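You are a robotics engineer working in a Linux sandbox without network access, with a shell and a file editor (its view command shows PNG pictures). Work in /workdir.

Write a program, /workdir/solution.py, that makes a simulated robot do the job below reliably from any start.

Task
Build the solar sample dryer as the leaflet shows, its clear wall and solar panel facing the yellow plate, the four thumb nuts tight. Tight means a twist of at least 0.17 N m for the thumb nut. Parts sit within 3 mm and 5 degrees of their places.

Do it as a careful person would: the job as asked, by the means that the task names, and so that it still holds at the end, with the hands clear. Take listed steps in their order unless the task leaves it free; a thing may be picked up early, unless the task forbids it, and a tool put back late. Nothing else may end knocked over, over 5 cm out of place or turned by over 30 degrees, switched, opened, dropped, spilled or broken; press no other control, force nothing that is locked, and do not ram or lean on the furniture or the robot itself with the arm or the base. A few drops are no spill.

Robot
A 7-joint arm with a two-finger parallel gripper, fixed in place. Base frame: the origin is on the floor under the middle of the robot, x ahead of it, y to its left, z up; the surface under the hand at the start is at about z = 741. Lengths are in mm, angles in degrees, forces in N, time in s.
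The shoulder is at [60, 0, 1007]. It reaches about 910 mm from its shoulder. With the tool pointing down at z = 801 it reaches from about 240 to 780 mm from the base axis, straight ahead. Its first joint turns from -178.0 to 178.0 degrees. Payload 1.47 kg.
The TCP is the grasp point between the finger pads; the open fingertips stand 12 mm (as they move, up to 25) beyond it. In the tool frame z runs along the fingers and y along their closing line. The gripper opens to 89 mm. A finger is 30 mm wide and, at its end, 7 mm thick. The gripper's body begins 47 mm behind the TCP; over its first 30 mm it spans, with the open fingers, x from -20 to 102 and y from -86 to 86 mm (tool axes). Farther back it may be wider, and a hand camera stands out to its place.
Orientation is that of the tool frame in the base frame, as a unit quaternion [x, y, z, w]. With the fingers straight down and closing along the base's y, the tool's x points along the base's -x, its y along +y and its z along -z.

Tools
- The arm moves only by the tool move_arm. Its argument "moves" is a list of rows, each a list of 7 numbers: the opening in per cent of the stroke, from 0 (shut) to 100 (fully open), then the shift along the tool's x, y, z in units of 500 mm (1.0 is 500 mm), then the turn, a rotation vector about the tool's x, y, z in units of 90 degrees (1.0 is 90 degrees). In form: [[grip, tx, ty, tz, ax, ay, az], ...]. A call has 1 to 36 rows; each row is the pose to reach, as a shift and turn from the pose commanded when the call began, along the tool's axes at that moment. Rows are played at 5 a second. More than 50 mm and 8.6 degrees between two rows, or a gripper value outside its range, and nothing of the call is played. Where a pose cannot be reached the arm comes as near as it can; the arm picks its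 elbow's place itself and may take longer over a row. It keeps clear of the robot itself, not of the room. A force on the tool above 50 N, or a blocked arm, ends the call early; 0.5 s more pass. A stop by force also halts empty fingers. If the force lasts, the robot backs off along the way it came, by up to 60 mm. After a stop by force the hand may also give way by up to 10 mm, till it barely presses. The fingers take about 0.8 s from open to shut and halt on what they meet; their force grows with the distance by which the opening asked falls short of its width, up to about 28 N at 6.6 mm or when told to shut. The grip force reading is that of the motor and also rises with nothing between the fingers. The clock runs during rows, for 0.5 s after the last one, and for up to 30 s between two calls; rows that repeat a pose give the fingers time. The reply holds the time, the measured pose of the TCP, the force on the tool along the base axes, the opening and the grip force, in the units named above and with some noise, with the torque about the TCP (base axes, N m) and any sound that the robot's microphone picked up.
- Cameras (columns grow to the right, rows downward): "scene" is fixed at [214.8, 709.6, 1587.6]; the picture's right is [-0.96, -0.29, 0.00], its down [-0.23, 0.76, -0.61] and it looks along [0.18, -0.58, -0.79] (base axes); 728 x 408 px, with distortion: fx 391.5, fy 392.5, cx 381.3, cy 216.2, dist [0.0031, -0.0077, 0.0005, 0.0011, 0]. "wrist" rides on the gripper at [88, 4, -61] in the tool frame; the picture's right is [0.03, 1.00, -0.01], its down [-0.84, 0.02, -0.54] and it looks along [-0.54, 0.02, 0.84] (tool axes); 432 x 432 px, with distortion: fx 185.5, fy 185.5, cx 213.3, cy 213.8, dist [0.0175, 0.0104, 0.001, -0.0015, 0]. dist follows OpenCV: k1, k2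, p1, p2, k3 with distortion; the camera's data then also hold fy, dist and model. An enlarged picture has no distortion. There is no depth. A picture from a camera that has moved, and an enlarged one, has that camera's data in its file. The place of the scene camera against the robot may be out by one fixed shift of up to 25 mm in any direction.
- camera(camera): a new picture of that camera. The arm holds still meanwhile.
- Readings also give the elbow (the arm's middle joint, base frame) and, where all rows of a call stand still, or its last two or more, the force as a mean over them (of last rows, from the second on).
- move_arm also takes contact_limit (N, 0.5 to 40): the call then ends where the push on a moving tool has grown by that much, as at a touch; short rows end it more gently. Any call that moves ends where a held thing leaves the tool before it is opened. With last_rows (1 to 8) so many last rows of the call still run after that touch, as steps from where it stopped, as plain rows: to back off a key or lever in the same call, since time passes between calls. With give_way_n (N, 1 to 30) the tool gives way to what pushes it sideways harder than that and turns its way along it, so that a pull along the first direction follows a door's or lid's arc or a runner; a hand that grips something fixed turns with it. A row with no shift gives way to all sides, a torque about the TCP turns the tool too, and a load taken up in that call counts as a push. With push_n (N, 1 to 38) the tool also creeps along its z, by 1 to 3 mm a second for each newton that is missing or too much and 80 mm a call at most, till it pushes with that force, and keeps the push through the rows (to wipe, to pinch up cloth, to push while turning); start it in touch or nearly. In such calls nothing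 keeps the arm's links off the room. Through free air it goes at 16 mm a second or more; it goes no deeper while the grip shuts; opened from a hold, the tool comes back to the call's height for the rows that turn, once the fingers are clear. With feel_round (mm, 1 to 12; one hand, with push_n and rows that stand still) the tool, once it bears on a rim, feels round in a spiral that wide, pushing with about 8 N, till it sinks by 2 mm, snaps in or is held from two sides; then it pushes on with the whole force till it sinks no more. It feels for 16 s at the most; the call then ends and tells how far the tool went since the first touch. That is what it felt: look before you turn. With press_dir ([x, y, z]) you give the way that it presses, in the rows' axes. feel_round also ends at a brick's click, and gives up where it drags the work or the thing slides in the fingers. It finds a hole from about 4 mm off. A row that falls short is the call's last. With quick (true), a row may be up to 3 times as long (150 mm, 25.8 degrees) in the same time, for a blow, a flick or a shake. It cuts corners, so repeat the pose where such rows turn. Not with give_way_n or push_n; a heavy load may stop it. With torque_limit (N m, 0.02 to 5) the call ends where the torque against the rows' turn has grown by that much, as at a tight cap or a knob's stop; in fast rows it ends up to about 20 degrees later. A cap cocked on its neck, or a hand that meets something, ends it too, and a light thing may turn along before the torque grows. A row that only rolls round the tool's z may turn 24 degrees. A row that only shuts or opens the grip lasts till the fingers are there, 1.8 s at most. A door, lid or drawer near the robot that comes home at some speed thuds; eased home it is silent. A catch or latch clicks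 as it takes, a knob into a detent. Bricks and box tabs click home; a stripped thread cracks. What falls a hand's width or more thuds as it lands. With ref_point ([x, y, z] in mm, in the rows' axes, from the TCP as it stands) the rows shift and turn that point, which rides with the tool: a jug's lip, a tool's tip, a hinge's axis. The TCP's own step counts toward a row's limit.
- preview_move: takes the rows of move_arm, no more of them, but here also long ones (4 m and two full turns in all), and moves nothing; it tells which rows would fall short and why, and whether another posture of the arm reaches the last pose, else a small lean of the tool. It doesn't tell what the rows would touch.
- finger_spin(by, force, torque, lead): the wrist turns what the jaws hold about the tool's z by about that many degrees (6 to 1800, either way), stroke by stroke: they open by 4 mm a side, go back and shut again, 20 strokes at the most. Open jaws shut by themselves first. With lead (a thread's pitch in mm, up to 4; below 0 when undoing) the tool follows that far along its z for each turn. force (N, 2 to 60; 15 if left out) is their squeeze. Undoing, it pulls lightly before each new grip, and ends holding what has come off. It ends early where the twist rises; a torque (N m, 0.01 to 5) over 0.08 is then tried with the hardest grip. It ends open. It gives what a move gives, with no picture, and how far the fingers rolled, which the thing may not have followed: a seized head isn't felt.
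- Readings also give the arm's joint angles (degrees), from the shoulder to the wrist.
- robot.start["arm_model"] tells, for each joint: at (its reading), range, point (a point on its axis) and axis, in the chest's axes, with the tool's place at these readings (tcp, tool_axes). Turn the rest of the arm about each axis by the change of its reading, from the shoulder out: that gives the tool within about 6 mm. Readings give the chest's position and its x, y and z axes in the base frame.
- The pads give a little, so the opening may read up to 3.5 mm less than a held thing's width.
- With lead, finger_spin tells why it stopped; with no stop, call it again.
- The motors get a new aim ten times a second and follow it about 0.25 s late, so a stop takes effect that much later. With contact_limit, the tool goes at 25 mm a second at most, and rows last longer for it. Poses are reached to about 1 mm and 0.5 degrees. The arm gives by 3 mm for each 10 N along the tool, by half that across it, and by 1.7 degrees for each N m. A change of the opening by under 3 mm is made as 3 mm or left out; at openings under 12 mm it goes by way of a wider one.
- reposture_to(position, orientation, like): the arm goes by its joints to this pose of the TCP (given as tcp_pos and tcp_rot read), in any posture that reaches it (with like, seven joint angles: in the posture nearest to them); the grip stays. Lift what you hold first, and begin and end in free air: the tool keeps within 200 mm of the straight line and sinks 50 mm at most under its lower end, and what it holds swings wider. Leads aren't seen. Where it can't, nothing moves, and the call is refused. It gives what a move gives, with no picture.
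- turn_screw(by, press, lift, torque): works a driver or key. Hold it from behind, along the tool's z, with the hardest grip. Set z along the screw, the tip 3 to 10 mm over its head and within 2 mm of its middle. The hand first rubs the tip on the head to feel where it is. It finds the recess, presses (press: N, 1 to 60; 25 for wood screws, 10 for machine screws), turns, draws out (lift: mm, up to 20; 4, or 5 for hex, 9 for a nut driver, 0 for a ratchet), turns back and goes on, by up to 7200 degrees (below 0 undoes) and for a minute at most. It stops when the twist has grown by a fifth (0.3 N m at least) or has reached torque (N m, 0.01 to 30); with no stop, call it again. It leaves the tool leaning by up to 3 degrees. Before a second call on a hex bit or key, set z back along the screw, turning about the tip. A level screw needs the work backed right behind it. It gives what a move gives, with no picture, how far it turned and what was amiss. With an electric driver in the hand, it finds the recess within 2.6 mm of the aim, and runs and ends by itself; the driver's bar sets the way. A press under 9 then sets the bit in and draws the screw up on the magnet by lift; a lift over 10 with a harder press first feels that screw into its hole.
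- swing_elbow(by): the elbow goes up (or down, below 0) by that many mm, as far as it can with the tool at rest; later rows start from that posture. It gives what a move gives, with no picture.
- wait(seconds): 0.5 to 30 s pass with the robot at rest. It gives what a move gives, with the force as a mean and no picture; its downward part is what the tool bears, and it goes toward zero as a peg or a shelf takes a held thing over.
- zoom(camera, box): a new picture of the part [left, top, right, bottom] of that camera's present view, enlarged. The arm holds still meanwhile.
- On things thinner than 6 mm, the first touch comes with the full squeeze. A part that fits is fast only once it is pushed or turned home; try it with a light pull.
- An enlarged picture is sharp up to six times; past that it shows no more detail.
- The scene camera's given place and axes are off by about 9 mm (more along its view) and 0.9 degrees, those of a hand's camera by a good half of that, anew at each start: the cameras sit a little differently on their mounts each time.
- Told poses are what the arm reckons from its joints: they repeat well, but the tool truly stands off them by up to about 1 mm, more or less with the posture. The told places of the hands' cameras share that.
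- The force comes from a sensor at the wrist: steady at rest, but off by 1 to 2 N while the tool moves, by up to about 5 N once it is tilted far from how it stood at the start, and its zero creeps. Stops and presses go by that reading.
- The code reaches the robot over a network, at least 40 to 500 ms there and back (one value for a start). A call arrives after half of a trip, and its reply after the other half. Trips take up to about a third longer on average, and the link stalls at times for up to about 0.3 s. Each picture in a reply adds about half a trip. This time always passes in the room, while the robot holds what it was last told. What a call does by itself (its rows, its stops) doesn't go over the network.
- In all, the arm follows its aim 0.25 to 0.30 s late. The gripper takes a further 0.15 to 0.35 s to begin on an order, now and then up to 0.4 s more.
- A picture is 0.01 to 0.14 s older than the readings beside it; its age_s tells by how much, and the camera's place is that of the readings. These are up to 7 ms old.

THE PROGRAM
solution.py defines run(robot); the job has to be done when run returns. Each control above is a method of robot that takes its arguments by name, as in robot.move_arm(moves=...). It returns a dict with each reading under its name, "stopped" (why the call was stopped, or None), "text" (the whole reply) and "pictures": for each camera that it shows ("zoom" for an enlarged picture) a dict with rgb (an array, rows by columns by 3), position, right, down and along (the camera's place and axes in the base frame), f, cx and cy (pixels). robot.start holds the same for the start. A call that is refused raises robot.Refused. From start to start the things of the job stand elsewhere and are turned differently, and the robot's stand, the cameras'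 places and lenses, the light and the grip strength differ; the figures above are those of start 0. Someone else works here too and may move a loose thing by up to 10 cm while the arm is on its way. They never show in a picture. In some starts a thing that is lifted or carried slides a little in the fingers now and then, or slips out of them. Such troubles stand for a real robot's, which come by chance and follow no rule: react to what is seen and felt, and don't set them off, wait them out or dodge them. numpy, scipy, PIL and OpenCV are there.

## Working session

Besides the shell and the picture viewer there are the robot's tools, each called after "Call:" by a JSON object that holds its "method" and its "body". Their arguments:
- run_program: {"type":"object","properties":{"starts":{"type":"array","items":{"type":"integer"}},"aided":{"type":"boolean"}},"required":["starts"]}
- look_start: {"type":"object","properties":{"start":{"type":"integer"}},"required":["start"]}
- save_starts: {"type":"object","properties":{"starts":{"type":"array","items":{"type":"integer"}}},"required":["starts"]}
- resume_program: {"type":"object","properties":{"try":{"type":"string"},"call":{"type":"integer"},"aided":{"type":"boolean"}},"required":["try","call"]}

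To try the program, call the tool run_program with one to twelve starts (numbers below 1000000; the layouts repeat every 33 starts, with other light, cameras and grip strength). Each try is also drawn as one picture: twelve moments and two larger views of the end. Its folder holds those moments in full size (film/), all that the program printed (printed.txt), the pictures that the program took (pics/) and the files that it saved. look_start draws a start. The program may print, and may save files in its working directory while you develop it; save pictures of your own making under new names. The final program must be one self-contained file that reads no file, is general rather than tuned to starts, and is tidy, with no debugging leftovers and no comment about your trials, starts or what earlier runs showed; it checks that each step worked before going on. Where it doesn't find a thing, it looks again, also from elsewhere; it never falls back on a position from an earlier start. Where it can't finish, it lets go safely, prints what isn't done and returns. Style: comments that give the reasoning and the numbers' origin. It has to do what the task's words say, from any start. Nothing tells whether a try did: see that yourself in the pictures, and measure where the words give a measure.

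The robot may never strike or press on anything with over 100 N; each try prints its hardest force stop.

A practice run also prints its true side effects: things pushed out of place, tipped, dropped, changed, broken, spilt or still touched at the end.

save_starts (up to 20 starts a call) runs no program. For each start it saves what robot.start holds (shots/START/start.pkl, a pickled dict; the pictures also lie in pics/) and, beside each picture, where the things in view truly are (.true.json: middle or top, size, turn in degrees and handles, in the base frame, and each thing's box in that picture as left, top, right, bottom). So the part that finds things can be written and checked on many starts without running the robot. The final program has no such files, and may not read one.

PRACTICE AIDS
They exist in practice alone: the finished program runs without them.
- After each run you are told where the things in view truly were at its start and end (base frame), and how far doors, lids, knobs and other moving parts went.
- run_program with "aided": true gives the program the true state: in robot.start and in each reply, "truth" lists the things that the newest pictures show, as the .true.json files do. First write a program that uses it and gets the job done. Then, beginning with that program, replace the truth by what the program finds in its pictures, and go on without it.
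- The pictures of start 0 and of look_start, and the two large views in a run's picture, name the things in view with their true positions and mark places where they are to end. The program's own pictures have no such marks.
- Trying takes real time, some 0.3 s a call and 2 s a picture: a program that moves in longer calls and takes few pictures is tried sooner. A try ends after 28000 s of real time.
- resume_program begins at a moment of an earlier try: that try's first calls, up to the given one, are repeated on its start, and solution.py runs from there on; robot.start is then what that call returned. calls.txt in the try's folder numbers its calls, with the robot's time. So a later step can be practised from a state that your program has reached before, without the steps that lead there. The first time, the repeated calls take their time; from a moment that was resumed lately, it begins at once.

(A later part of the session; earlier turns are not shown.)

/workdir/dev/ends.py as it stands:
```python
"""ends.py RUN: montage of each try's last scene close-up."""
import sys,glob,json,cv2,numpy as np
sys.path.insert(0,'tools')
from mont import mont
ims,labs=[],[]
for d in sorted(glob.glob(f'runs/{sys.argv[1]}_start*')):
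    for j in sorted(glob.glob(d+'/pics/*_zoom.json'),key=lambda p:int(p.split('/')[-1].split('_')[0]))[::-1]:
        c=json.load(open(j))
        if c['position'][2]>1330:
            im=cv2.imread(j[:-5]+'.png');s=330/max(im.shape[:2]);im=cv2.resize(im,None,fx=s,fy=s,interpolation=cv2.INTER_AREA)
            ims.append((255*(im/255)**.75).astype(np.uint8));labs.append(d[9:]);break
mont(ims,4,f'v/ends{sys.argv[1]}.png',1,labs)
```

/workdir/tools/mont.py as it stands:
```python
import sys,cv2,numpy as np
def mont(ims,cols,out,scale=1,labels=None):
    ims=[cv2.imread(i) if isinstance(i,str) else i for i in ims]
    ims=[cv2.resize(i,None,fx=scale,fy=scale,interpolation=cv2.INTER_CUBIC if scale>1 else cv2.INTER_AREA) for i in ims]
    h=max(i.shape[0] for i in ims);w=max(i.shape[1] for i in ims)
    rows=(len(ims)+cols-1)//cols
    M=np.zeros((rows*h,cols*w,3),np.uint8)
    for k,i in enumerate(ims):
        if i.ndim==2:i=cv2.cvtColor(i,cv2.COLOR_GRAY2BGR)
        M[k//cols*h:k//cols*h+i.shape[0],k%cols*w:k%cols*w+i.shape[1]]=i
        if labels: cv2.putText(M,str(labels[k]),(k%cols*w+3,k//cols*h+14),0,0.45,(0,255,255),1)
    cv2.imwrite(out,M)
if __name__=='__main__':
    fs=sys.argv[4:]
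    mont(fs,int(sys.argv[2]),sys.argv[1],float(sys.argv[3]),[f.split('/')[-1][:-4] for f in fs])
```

Call:
{"method": "run_program", "body": {"starts": [309,310,311,312,313,314,315,316,317,318,319,320]}}

```text
start 309: the program ran to its end; ended at 1615 s after 620 calls; force stops 0; side effects: none; picture: runs/051_start309/film.png
truly, at the start (base frame, mm): dryer base middle [471.0, 56.0, 794.0], turned -157.0 degrees; grooved post middle [611.0, -235.0, 778.0], turned 46.0 degrees; grooved post middle [750.0, -294.0, 778.0], turned 10.0 degrees; grooved post middle [667.0, -121.0, 778.0], turned -157.0 degrees; grooved post middle [574.0, -21.0, 778.0], turned -152.0 degrees; louvred wall middle [438.0, 315.0, 779.0], turned -76.0 degrees; louvred wall middle [471.0, 324.0, 779.0], turned -76.0 degrees; clear wall middle [504.0, 332.0, 779.0], turned -76.0 degrees; black wall middle [537.0, 341.0, 779.0], turned -76.0 degrees; drying screen middle [335.0, 258.0, 752.0], turned 103.0 degrees; drying screen middle [380.0, 507.0, 752.0], turned -30.0 degrees; dryer roof middle [464.0, -191.0, 746.0], turned -81.0 degrees; dryer fan middle [598.0, -140.0, 747.0], turned 65.0 degrees; square mast middle [550.0, -348.0, 775.0], turned -76.0 degrees; solar panel middle [704.0, -197.0, 755.0], turned 86.0 degrees; thumb nut middle [339.0, -46.0, 740.0], turned 113.0 degrees
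truly, at the end (base frame, mm): dryer base middle [471.0, 57.0, 794.0], turned -157.0 degrees; grooved post middle [520.0, 144.0, 794.0], turned 113.0 degrees; grooved post middle [373.0, 82.0, 794.0], turned -66.0 degrees; grooved post middle [421.0, -30.0, 794.0], turned -67.0 degrees; louvred wall middle [398.0, 26.0, 796.0], turned 113.0 degrees; clear wall middle [446.0, 113.0, 796.0], turned -157.0 degrees; drying screen middle [471.0, 58.0, 772.0], turned 23.0 degrees; drying screen middle [471.0, 57.0, 808.0], turned 23.0 degrees; dryer roof middle [471.0, 58.0, 851.0], turned -157.0 degrees; dryer fan middle [471.0, 58.0, 858.0], turned 113.0 degrees; square mast middle [493.0, 6.0, 880.0], turned 23.0 degrees; solar panel middle [493.0, 7.0, 919.0], turned -157.0 degrees; thumb nut middle [421.0, -31.0, 851.0], turned 28.0 degrees; thumb nut middle [373.0, 82.0, 851.0], turned -146.0 degrees; thumb nut middle [568.0, 32.0, 851.0], turned 53.0 degrees; thumb nut middle [520.0, 145.0, 851.0], turned 101.0 degrees
The dryer is built and its four nuts are tight.

start 310: the program ran to its end; ended at 1687 s after 602 calls; force stops 0; side effects: none; picture: runs/051_start310/film.png
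truly, at the start (base frame, mm): dryer base middle [482.0, -5.0, 798.0], turned -81.0 degrees; grooved post middle [647.0, 54.0, 782.0], turned -79.0 degrees; grooved post middle [603.0, -121.0, 782.0], turned 113.0 degrees; grooved post middle [690.0, 7.0, 782.0], turned 79.0 degrees; grooved post middle [614.0, -54.0, 782.0], turned -64.0 degrees; louvred wall middle [494.0, 265.0, 782.0], turned -88.0 degrees; louvred wall middle [529.0, 266.0, 782.0], turned -88.0 degrees; clear wall middle [599.0, 268.0, 782.0], turned -88.0 degrees; black wall middle [564.0, 267.0, 782.0], turned -88.0 degrees; drying screen middle [317.0, 254.0, 754.0], turned -87.0 degrees; drying screen middle [405.0, 447.0, 754.0], turned 120.0 degrees; dryer roof middle [414.0, -243.0, 748.0], turned -103.0 degrees; dryer fan middle [577.0, -263.0, 749.0], turned -164.0 degrees; square mast middle [485.0, -395.0, 778.0], turned -101.0 degrees; solar panel middle [539.0, -476.0, 757.0], turned -158.0 degrees; thumb nut middle [401.0, 224.0, 742.0], turned -22.0 degrees
truly, at the end (base frame, mm): dryer base middle [482.0, -4.0, 798.0], turned -81.0 degrees; grooved post middle [531.0, 88.0, 798.0], turned -80.0 degrees; grooved post middle [406.0, 68.0, 798.0], turned -170.0 degrees; grooved post middle [432.0, -95.0, 798.0], turned 99.0 degrees; louvred wall middle [468.0, 77.0, 800.0], turned -171.0 degrees; clear wall middle [419.0, -13.0, 800.0], turned 99.0 degrees; drying screen middle [482.0, -5.0, 775.0], turned -81.0 degrees; dryer roof middle [482.0, -4.0, 857.0], turned -81.0 degrees; dryer fan middle [482.0, -4.0, 864.0], turned -171.0 degrees; square mast middle [540.0, 6.0, 887.0], turned -81.0 degrees; solar panel middle [539.0, 5.0, 928.0], turned -81.0 degrees; thumb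 nut middle [531.0, 88.0, 857.0], turned 120.0 degrees; thumb nut middle [557.0, -76.0, 857.0], turned -150.0 degrees; thumb nut middle [406.0, 68.0, 857.0], turned -16.0 degrees; thumb nut middle [432.0, -96.0, 857.0], turned -170.0 degrees
The dryer is built and its four nuts are tight.

start 311: the program ran to its end; ended at 1764 s after 616 calls; force stops 0; side effects: none; picture: runs/051_start311/film.png
truly, at the start (base frame, mm): dryer base middle [449.0, 230.0, 793.0], turned -65.0 degrees; grooved post middle [606.0, 160.0, 777.0], turned 125.0 degrees; grooved post middle [685.0, 239.0, 777.0], turned 18.0 degrees; grooved post middle [586.0, 113.0, 777.0], turned -46.0 degrees; grooved post middle [373.0, 78.0, 777.0], turned -162.0 degrees; louvred wall middle [451.0, 458.0, 778.0], turned -75.0 degrees; louvred wall middle [484.0, 466.0, 778.0], turned -75.0 degrees; clear wall middle [548.0, 484.0, 778.0], turned 105.0 degrees; black wall middle [516.0, 475.0, 778.0], turned 105.0 degrees; drying screen middle [337.0, 414.0, 751.0], turned 159.0 degrees; drying screen middle [299.0, 637.0, 751.0], turned 142.0 degrees; dryer roof middle [483.0, -62.0, 745.0], turned -90.0 degrees; dryer fan middle [751.0, -7.0, 746.0], turned -54.0 degrees; square mast middle [570.0, -204.0, 773.0], turned -75.0 degrees; solar panel middle [712.0, -184.0, 754.0], turned -35.0 degrees; thumb nut middle [564.0, 258.0, 739.0], turned 107.0 degrees
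truly, at the end (base frame, mm): dryer base middle [448.0, 230.0, 793.0], turned -64.0 degrees; grooved post middle [537.0, 186.0, 793.0], turned 115.0 degrees; grooved post middle [428.0, 133.0, 793.0], turned -65.0 degrees; grooved post middle [359.0, 276.0, 793.0], turned -154.0 degrees; louvred wall middle [482.0, 159.0, 794.0], turned -154.0 degrees; clear wall middle [394.0, 205.0, 794.0], turned 116.0 degrees; drying screen middle [449.0, 231.0, 771.0], turned 116.0 degrees; drying screen middle [448.0, 231.0, 806.0], turned 116.0 degrees; dryer roof middle [448.0, 231.0, 849.0], turned -64.0 degrees; dryer fan middle [448.0, 231.0, 856.0], turned -65.0 degrees; square mast middle [499.0, 255.0, 877.0], turned -64.0 degrees; solar panel middle [498.0, 255.0, 916.0], turned -64.0 degrees; thumb nut middle [359.0, 275.0, 849.0], turned -160.0 degrees; thumb nut middle [537.0, 185.0, 849.0], turned 150.0 degrees; thumb nut middle [468.0, 327.0, 849.0], turned -55.0 degrees; thumb nut middle [428.0, 133.0, 849.0], turned -36.0 degrees
Trying again, as the screen is not where it was seen.
The dryer is built and its four nuts are tight.

start 312: the program ran to its end; ended at 1611 s after 614 calls; force stops 0; side effects: none; picture: runs/051_start312/film.png
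truly, at the start (base frame, mm): dryer base middle [564.0, 227.0, 806.0], turned -66.0 degrees; grooved post middle [871.0, 101.0, 789.0], turned -165.0 degrees; grooved post middle [476.0, -40.0, 789.0], turned 124.0 degrees; grooved post middle [755.0, 177.0, 789.0], turned 81.0 degrees; grooved post middle [625.0, -216.0, 789.0], turned -28.0 degrees; louvred wall middle [414.0, 430.0, 790.0], turned -54.0 degrees; louvred wall middle [443.0, 450.0, 790.0], turned -54.0 degrees; clear wall middle [471.0, 470.0, 790.0], turned -54.0 degrees; black wall middle [499.0, 491.0, 790.0], turned -54.0 degrees; drying screen middle [324.0, 310.0, 762.0], turned -24.0 degrees; drying screen middle [272.0, 630.0, 762.0], turned 135.0 degrees; dryer roof middle [629.0, -66.0, 756.0], turned -35.0 degrees; dryer fan middle [799.0, 70.0, 757.0], turned 57.0 degrees; square mast middle [759.0, -147.0, 785.0], turned -54.0 degrees; solar panel middle [895.0, -172.0, 765.0], turned 12.0 degrees; thumb nut middle [427.0, 87.0, 750.0], turned 40.0 degrees
truly, at the end (base frame, mm): dryer base middle [564.0, 227.0, 806.0], turned -67.0 degrees; grooved post middle [589.0, 327.0, 806.0], turned -66.0 degrees; grooved post middle [474.0, 277.0, 806.0], turned 113.0 degrees; grooved post middle [539.0, 127.0, 806.0], turned 23.0 degrees; louvred wall middle [532.0, 302.0, 807.0], turned -157.0 degrees; clear wall middle [506.0, 202.0, 807.0], turned -67.0 degrees; drying screen middle [564.0, 227.0, 783.0], turned -67.0 degrees; drying screen middle [564.0, 226.0, 820.0], turned 113.0 degrees; dryer roof middle [563.0, 227.0, 864.0], turned -67.0 degrees; dryer fan middle [564.0, 227.0, 871.0], turned 113.0 degrees; square mast middle [617.0, 251.0, 894.0], turned 24.0 degrees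; solar panel middle [616.0, 250.0, 935.0], turned -67.0 degrees; thumb nut middle [473.0, 278.0, 864.0], turned 66.0 degrees; thumb nut middle [539.0, 126.0, 864.0], turned -126.0 degrees; thumb nut middle [654.0, 176.0, 864.0], turned -164.0 degrees; thumb nut middle [589.0, 328.0, 864.0], turned 79.0 degrees
The dryer is built and its four nuts are tight.

start 313: the program ran to its end; ended at 1732 s after 620 calls; force stops 0; side effects: none; picture: runs/051_start313/film.png
truly, at the start (base frame, mm): dryer base middle [283.0, 469.0, 801.0], turned -36.0 degrees; grooved post middle [391.0, 541.0, 785.0], turned -127.0 degrees; grooved post middle [539.0, 159.0, 785.0], turned 173.0 degrees; grooved post middle [106.0, 371.0, 785.0], turned 116.0 degrees; grooved post middle [730.0, 265.0, 785.0], turned -103.0 degrees; louvred wall middle [72.0, 633.0, 786.0], turned -33.0 degrees; louvred wall middle [91.0, 662.0, 786.0], turned -33.0 degrees; clear wall middle [109.0, 690.0, 786.0], turned -33.0 degrees; black wall middle [128.0, 718.0, 786.0], turned -33.0 degrees; drying screen middle [37.0, 482.0, 759.0], turned -122.0 degrees; drying screen middle [-112.0, 678.0, 759.0], turned 40.0 degrees; dryer roof middle [430.0, 257.0, 753.0], turned -41.0 degrees; dryer fan middle [681.0, 511.0, 754.0], turned 117.0 degrees; square mast middle [601.0, 219.0, 782.0], turned -33.0 degrees; solar panel middle [689.0, 360.0, 758.0], turned -13.0 degrees; thumb nut middle [188.0, 387.0, 747.0], turned 0.0 degrees
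truly, at the end (base frame, mm): dryer base middle [283.0, 469.0, 801.0], turned -36.0 degrees; grooved post middle [182.0, 467.0, 801.0], turned -127.0 degrees; grooved post middle [255.0, 566.0, 801.0], turned 54.0 degrees; grooved post middle [310.0, 372.0, 801.0], turned -36.0 degrees; louvred wall middle [218.0, 517.0, 803.0], turned -126.0 degrees; clear wall middle [246.0, 420.0, 803.0], turned -36.0 degrees; drying screen middle [282.0, 470.0, 779.0], turned 144.0 degrees; drying screen middle [282.0, 470.0, 815.0], turned 143.0 degrees; dryer roof middle [283.0, 469.0, 858.0], turned -36.0 degrees; dryer fan middle [283.0, 470.0, 865.0], turned -126.0 degrees; square mast middle [316.0, 515.0, 887.0], turned -37.0 degrees; solar panel middle [315.0, 514.0, 926.0], turned -37.0 degrees; thumb nut middle [255.0, 566.0, 858.0], turned -60.0 degrees; thumb nut middle [182.0, 467.0, 858.0], turned -24.0 degrees; thumb nut middle [383.0, 471.0, 858.0], turned -120.0 degrees; thumb nut middle [311.0, 372.0, 858.0], turned 60.0 degrees
The dryer is built and its four nuts are tight.

start 314: the program ran to its end; ended at 1870 s after 692 calls; force stops 0; side effects: none; picture: runs/051_start314/film.png
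truly, at the start (base frame, mm): dryer base middle [417.0, 385.0, 804.0], turned 50.0 degrees; grooved post middle [548.0, 300.0, 788.0], turned 106.0 degrees; grooved post middle [676.0, 129.0, 788.0], turned -25.0 degrees; grooved post middle [291.0, 146.0, 788.0], turned 160.0 degrees; grooved post middle [607.0, 42.0, 788.0], turned -51.0 degrees; louvred wall middle [264.0, 539.0, 788.0], turned -54.0 degrees; louvred wall middle [293.0, 560.0, 788.0], turned -54.0 degrees; clear wall middle [321.0, 581.0, 788.0], turned -54.0 degrees; black wall middle [350.0, 602.0, 788.0], turned -54.0 degrees; drying screen middle [168.0, 493.0, 759.0], turned 27.0 degrees; drying screen middle [47.0, 702.0, 759.0], turned 36.0 degrees; dryer roof middle [476.0, 23.0, 753.0], turned -51.0 degrees; dryer fan middle [610.0, 242.0, 754.0], turned -17.0 degrees; square mast middle [615.0, -34.0, 784.0], turned -54.0 degrees; solar panel middle [776.0, 54.0, 763.0], turned -126.0 degrees; thumb nut middle [190.0, 278.0, 748.0], turned -44.0 degrees
truly, at the end (base frame, mm): dryer base middle [417.0, 385.0, 804.0], turned 50.0 degrees; grooved post middle [412.0, 280.0, 804.0], turned -40.0 degrees; grooved post middle [313.0, 362.0, 804.0], turned 140.0 degrees; grooved post middle [520.0, 408.0, 804.0], turned -41.0 degrees; louvred wall middle [362.0, 321.0, 806.0], turned 140.0 degrees; clear wall middle [466.0, 344.0, 806.0], turned -130.0 degrees; drying screen middle [418.0, 385.0, 781.0], turned -130.0 degrees; drying screen middle [417.0, 386.0, 819.0], turned 50.0 degrees; dryer roof middle [417.0, 385.0, 864.0], turned 50.0 degrees; dryer fan middle [417.0, 385.0, 871.0], turned 50.0 degrees; square mast middle [372.0, 423.0, 894.0], turned -40.0 degrees; solar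 panel middle [372.0, 422.0, 936.0], turned 51.0 degrees; thumb nut middle [314.0, 362.0, 864.0], turned 90.0 degrees; thumb nut middle [520.0, 409.0, 864.0], turned 79.0 degrees; thumb nut middle [421.0, 491.0, 864.0], turned 43.0 degrees; thumb nut middle [412.0, 280.0, 864.0], turned 78.0 degrees
Trying again, as the post slipped out.
Trying again, as the nut slipped out.
Trying again, as the fingers met something.
The dryer is built and its four nuts are tight.

start 315: the program ran to its end; ended at 1829 s after 623 calls; force stops 0; side effects: none; picture: runs/051_start315/film.png
truly, at the start (base frame, mm): dryer base middle [461.0, 32.0, 805.0], turned 10.0 degrees; grooved post middle [561.0, -68.0, 788.0], turned -128.0 degrees; grooved post middle [604.0, 7.0, 788.0], turned 23.0 degrees; grooved post middle [565.0, -156.0, 788.0], turned 47.0 degrees; grooved post middle [657.0, -94.0, 788.0], turned -47.0 degrees; louvred wall middle [462.0, 300.0, 789.0], turned -82.0 degrees; louvred wall middle [497.0, 304.0, 789.0], turned -82.0 degrees; clear wall middle [532.0, 309.0, 789.0], turned -82.0 degrees; black wall middle [567.0, 314.0, 789.0], turned -82.0 degrees; drying screen middle [351.0, 227.0, 760.0], turned -65.0 degrees; drying screen middle [333.0, 432.0, 760.0], turned 116.0 degrees; dryer roof middle [408.0, -236.0, 754.0], turned 105.0 degrees; dryer fan middle [660.0, -176.0, 755.0], turned -13.0 degrees; square mast middle [498.0, -372.0, 784.0], turned -82.0 degrees; solar panel middle [617.0, -438.0, 764.0], turned -148.0 degrees; thumb nut middle [650.0, 49.0, 749.0], turned 165.0 degrees
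truly, at the end (base frame, mm): dryer base middle [460.0, 32.0, 805.0], turned 10.0 degrees; grooved post middle [367.0, 81.0, 805.0], turned -80.0 degrees; grooved post middle [390.0, -45.0, 805.0], turned 100.0 degrees; grooved post middle [553.0, -16.0, 805.0], turned 12.0 degrees; louvred wall middle [378.0, 19.0, 806.0], turned 100.0 degrees; clear wall middle [472.0, -30.0, 806.0], turned -170.0 degrees; drying screen middle [461.0, 32.0, 782.0], turned -170.0 degrees; drying screen middle [460.0, 33.0, 819.0], turned 10.0 degrees; dryer roof middle [461.0, 33.0, 864.0], turned 10.0 degrees; dryer fan middle [461.0, 33.0, 871.0], turned 10.0 degrees; square mast middle [450.0, 91.0, 894.0], turned 10.0 degrees; solar panel middle [451.0, 90.0, 935.0], turned 10.0 degrees; thumb nut middle [531.0, 109.0, 864.0], turned -58.0 degrees; thumb nut middle [553.0, -16.0, 864.0], turned -98.0 degrees; thumb nut middle [367.0, 80.0, 864.0], turned 84.0 degrees; thumb nut middle [390.0, -45.0, 864.0], turned -22.0 degrees
The dryer is built and its four nuts are tight.

start 316: the program ran to its end; ended at 1876 s after 723 calls; force stops 0; side effects: none; picture: runs/051_start316/film.png
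truly, at the start (base frame, mm): dryer base middle [498.0, -40.0, 805.0], turned -90.0 degrees; grooved post middle [315.0, 88.0, 789.0], turned -71.0 degrees; grooved post middle [306.0, -105.0, 789.0], turned -4.0 degrees; grooved post middle [576.0, -258.0, 789.0], turned 175.0 degrees; grooved post middle [373.0, -566.0, 789.0], turned 21.0 degrees; louvred wall middle [509.0, 205.0, 789.0], turned -96.0 degrees; louvred wall middle [543.0, 202.0, 789.0], turned -96.0 degrees; clear wall middle [577.0, 198.0, 789.0], turned -96.0 degrees; black wall middle [611.0, 194.0, 789.0], turned -96.0 degrees; drying screen middle [373.0, 223.0, 762.0], turned 162.0 degrees; drying screen middle [481.0, 425.0, 762.0], turned 147.0 degrees; dryer roof middle [374.0, -273.0, 756.0], turned -86.0 degrees; dryer fan middle [628.0, -70.0, 757.0], turned -121.0 degrees; square mast middle [382.0, -455.0, 785.0], turned -96.0 degrees; solar panel middle [562.0, -460.0, 765.0], turned -172.0 degrees; thumb nut middle [233.0, -268.0, 750.0], turned 80.0 degrees
truly, at the end (base frame, mm): dryer base middle [498.0, -40.0, 805.0], turned -90.0 degrees; grooved post middle [436.0, 40.0, 805.0], turned 1.0 degrees; grooved post middle [560.0, -120.0, 805.0], turned -180.0 degrees; grooved post middle [437.0, -120.0, 805.0], turned 90.0 degrees; louvred wall middle [498.0, -120.0, 806.0], turned -180.0 degrees; clear wall middle [437.0, -40.0, 806.0], turned 90.0 degrees; drying screen middle [498.0, -39.0, 783.0], turned 90.0 degrees; drying screen middle [498.0, -39.0, 818.0], turned 90.0 degrees; dryer roof middle [498.0, -41.0, 862.0], turned -90.0 degrees; dryer fan middle [499.0, -40.0, 869.0], turned -90.0 degrees; square mast middle [555.0, -40.0, 891.0], turned 0.0 degrees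; solar panel middle [554.0, -41.0, 931.0], turned -91.0 degrees; thumb nut middle [437.0, -121.0, 862.0], turned -12.0 degrees; thumb nut middle [559.0, 41.0, 862.0], turned 171.0 degrees; thumb nut middle [436.0, 40.0, 862.0], turned 33.0 degrees; thumb nut middle [560.0, -120.0, 862.0], turned -128.0 degrees
Trying again, as the panel is not where it was seen.
The dryer is built and its four nuts are tight.

start 317: the program ran to its end; ended at 1648 s after 625 calls; force stops 0; side effects: none; picture: runs/051_start317/film.png
truly, at the start (base frame, mm): dryer base middle [443.0, 52.0, 796.0], turned 86.0 degrees; grooved post middle [660.0, -125.0, 779.0], turned 3.0 degrees; grooved post middle [557.0, -434.0, 779.0], turned -140.0 degrees; grooved post middle [534.0, -93.0, 779.0], turned -95.0 degrees; grooved post middle [575.0, -68.0, 779.0], turned -11.0 degrees; louvred wall middle [467.0, 290.0, 780.0], turned -82.0 degrees; louvred wall middle [502.0, 292.0, 780.0], turned -82.0 degrees; clear wall middle [572.0, 305.0, 780.0], turned -82.0 degrees; black wall middle [537.0, 300.0, 780.0], turned -82.0 degrees; drying screen middle [342.0, 241.0, 751.0], turned -157.0 degrees; drying screen middle [355.0, 446.0, 751.0], turned -51.0 degrees; dryer roof middle [394.0, -181.0, 746.0], turned -3.0 degrees; dryer fan middle [796.0, -243.0, 747.0], turned 174.0 degrees; square mast middle [504.0, -381.0, 775.0], turned -82.0 degrees; solar panel middle [698.0, -213.0, 755.0], turned 115.0 degrees; thumb nut middle [320.0, -31.0, 740.0], turned 52.0 degrees
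truly, at the end (base frame, mm): dryer base middle [443.0, 52.0, 796.0], turned 86.0 degrees; grooved post middle [501.0, -36.0, 796.0], turned -4.0 degrees; grooved post middle [512.0, 130.0, 796.0], turned -94.0 degrees; grooved post middle [385.0, 139.0, 796.0], turned -95.0 degrees; grooved post middle [373.0, -27.0, 796.0], turned -4.0 degrees; louvred wall middle [437.0, -31.0, 798.0], turned 176.0 degrees; clear wall middle [507.0, 46.0, 798.0], turned -94.0 degrees; black wall middle [379.0, 55.0, 798.0], turned -94.0 degrees; drying screen middle [444.0, 51.0, 773.0], turned 86.0 degrees; drying screen middle [443.0, 51.0, 810.0], turned -94.0 degrees; dryer roof middle [443.0, 51.0, 855.0], turned 86.0 degrees; dryer fan middle [443.0, 52.0, 862.0], turned 176.0 degrees; square mast middle [384.0, 56.0, 885.0], turned -4.0 degrees; solar panel middle [385.0, 56.0, 927.0], turned 86.0 degrees; thumb nut middle [512.0, 131.0, 855.0], turned -142.0 degrees; thumb nut middle [385.0, 140.0, 855.0], turned 87.0 degrees
The dryer is built and its four nuts are tight.

start 318: the program ran to its end; ended at 2078 s after 672 calls; force stops 0; side effects: none; picture: runs/051_start318/film.png
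truly, at the start (base frame, mm): dryer base middle [482.0, 180.0, 798.0], turned -160.0 degrees; grooved post middle [679.0, 95.0, 781.0], turned 114.0 degrees; grooved post middle [856.0, 52.0, 781.0], turned -44.0 degrees; grooved post middle [614.0, 302.0, 781.0], turned -89.0 degrees; grooved post middle [619.0, 242.0, 781.0], turned -78.0 degrees; louvred wall middle [456.0, 373.0, 782.0], turned -60.0 degrees; louvred wall middle [486.0, 390.0, 782.0], turned -60.0 degrees; clear wall middle [517.0, 408.0, 782.0], turned -60.0 degrees; black wall middle [547.0, 426.0, 782.0], turned -60.0 degrees; drying screen middle [327.0, 344.0, 753.0], turned -75.0 degrees; drying screen middle [190.0, 543.0, 753.0], turned -136.0 degrees; dryer roof middle [597.0, -120.0, 747.0], turned 130.0 degrees; dryer fan middle [638.0, -325.0, 748.0], turned -103.0 degrees; square mast middle [746.0, -234.0, 777.0], turned -60.0 degrees; solar panel middle [770.0, -95.0, 757.0], turned -63.0 degrees; thumb nut middle [248.0, 282.0, 742.0], turned -168.0 degrees
truly, at the end (base frame, mm): dryer base middle [481.0, 181.0, 798.0], turned -160.0 degrees; grooved post middle [381.0, 211.0, 798.0], turned 110.0 degrees; grooved post middle [537.0, 269.0, 798.0], turned -69.0 degrees; grooved post middle [426.0, 92.0, 798.0], turned -70.0 degrees; louvred wall middle [404.0, 151.0, 799.0], turned -69.0 degrees; clear wall middle [458.0, 240.0, 799.0], turned -160.0 degrees; drying screen middle [481.0, 181.0, 775.0], turned 20.0 degrees; drying screen middle [482.0, 181.0, 812.0], turned -160.0 degrees; dryer roof middle [482.0, 181.0, 857.0], turned -160.0 degrees; dryer fan middle [483.0, 182.0, 863.0], turned -70.0 degrees; square mast middle [503.0, 127.0, 886.0], turned 20.0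 degrees; solar panel middle [502.0, 128.0, 927.0], turned -159.0 degrees; thumb nut middle [537.0, 269.0, 857.0], turned -94.0 degrees; thumb nut middle [581.0, 151.0, 857.0], turned -168.0 degrees; thumb nut middle [426.0, 93.0, 857.0], turned -69.0 degrees; thumb nut middle [382.0, 211.0, 857.0], turned 32.0 degrees
Trying again, as the screen is not where it was seen.
The dryer is built and its four nuts are tight.

start 319: the program ran to its end; ended at 1700 s after 637 calls; force stops 0; side effects: none; picture: runs/051_start319/film.png
truly, at the start (base frame, mm): dryer base middle [484.0, -56.0, 809.0], turned -72.0 degrees; grooved post middle [528.0, -344.0, 793.0], turned 61.0 degrees; grooved post middle [575.0, -262.0, 793.0], turned 21.0 degrees; grooved post middle [600.0, -317.0, 793.0], turned -9.0 degrees; grooved post middle [605.0, -165.0, 793.0], turned -174.0 degrees; louvred wall middle [527.0, 178.0, 793.0], turned -92.0 degrees; louvred wall middle [562.0, 177.0, 793.0], turned -92.0 degrees; clear wall middle [597.0, 176.0, 793.0], turned -92.0 degrees; black wall middle [632.0, 175.0, 793.0], turned -92.0 degrees; drying screen middle [382.0, 160.0, 765.0], turned -166.0 degrees; drying screen middle [450.0, 395.0, 765.0], turned 54.0 degrees; dryer roof middle [398.0, -308.0, 759.0], turned -103.0 degrees; dryer fan middle [522.0, -566.0, 760.0], turned -145.0 degrees; square mast middle [475.0, -478.0, 789.0], turned -85.0 degrees; solar panel middle [348.0, -484.0, 768.0], turned -150.0 degrees; thumb nut middle [646.0, -41.0, 753.0], turned -99.0 degrees
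truly, at the end (base frame, mm): dryer base middle [483.0, -55.0, 809.0], turned -72.0 degrees; grooved post middle [397.0, 3.0, 809.0], turned 109.0 degrees; grooved post middle [450.0, -153.0, 809.0], turned 18.0 degrees; grooved post middle [570.0, -113.0, 809.0], turned -162.0 degrees; louvred wall middle [509.0, -133.0, 811.0], turned -162.0 degrees; clear wall middle [424.0, -75.0, 811.0], turned 109.0 degrees; drying screen middle [484.0, -54.0, 786.0], turned 109.0 degrees; drying screen middle [484.0, -55.0, 823.0], turned -72.0 degrees; dryer roof middle [484.0, -56.0, 868.0], turned -71.0 degrees; dryer fan middle [484.0, -56.0, 875.0], turned -71.0 degrees; square mast middle [539.0, -37.0, 897.0], turned 19.0 degrees; solar panel middle [538.0, -38.0, 938.0], turned -72.0 degrees; thumb nut middle [569.0, -114.0, 868.0], turned 56.0 degrees; thumb nut middle [397.0, 3.0, 868.0], turned -23.0 degrees; thumb nut middle [449.0, -154.0, 868.0], turned 20.0 degrees; thumb nut middle [517.0, 43.0, 868.0], turned -49.0 degrees
Trying again, as the nut is not where it was seen.
The dryer is built and its four nuts are tight.

start 320: the program ran to its end; ended at 1831 s after 635 calls; force stops 0; side effects: none; picture: runs/051_start320/film.png
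truly, at the start (base frame, mm): dryer base middle [481.0, 166.0, 796.0], turned -111.0 degrees; grooved post middle [336.0, -29.0, 779.0], turned -66.0 degrees; grooved post middle [652.0, 114.0, 779.0], turned 116.0 degrees; grooved post middle [613.0, 9.0, 779.0], turned 92.0 degrees; grooved post middle [790.0, -8.0, 779.0], turned 94.0 degrees; louvred wall middle [474.0, 421.0, 780.0], turned -79.0 degrees; louvred wall middle [506.0, 428.0, 780.0], turned -79.0 degrees; clear wall middle [541.0, 435.0, 780.0], turned -79.0 degrees; black wall middle [575.0, 442.0, 780.0], turned -79.0 degrees; drying screen middle [338.0, 333.0, 752.0], turned -82.0 degrees; drying screen middle [448.0, 612.0, 752.0], turned -157.0 degrees; dryer roof middle [466.0, -114.0, 746.0], turned 128.0 degrees; dryer fan middle [778.0, -165.0, 747.0], turned 53.0 degrees; square mast middle [549.0, -247.0, 775.0], turned -79.0 degrees; solar panel middle [601.0, -316.0, 755.0], turned -171.0 degrees; thumb nut middle [593.0, 337.0, 740.0], turned -91.0 degrees
truly, at the end (base frame, mm): dryer base middle [480.0, 166.0, 796.0], turned -111.0 degrees; grooved post middle [569.0, 221.0, 796.0], turned 69.0 degrees; grooved post middle [511.0, 65.0, 796.0], turned 68.0 degrees; grooved post middle [392.0, 110.0, 796.0], turned 69.0 degrees; louvred wall middle [452.0, 88.0, 798.0], turned 159.0 degrees; drying screen middle [481.0, 166.0, 773.0], turned -111.0 degrees; drying screen middle [481.0, 166.0, 810.0], turned -111.0 degrees; dryer roof middle [481.0, 166.0, 855.0], turned -111.0 degrees; dryer fan middle [482.0, 166.0, 862.0], turned 69.0 degrees; square mast middle [536.0, 145.0, 885.0], turned -111.0 degrees; solar panel middle [535.0, 146.0, 926.0], turned -111.0 degrees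; thumb nut middle [450.0, 266.0, 855.0], turned 12.0 degrees; thumb nut middle [569.0, 221.0, 855.0], turned -72.0 degrees; thumb nut middle [510.0, 65.0, 855.0], turned 35.0 degrees; thumb nut middle [391.0, 110.0, 855.0], turned 97.0 degrees
The dryer is built and its four nuts are tight.
```

```bash
cd /workdir; python dev/ends.py 051
```

```text
(no output)
```

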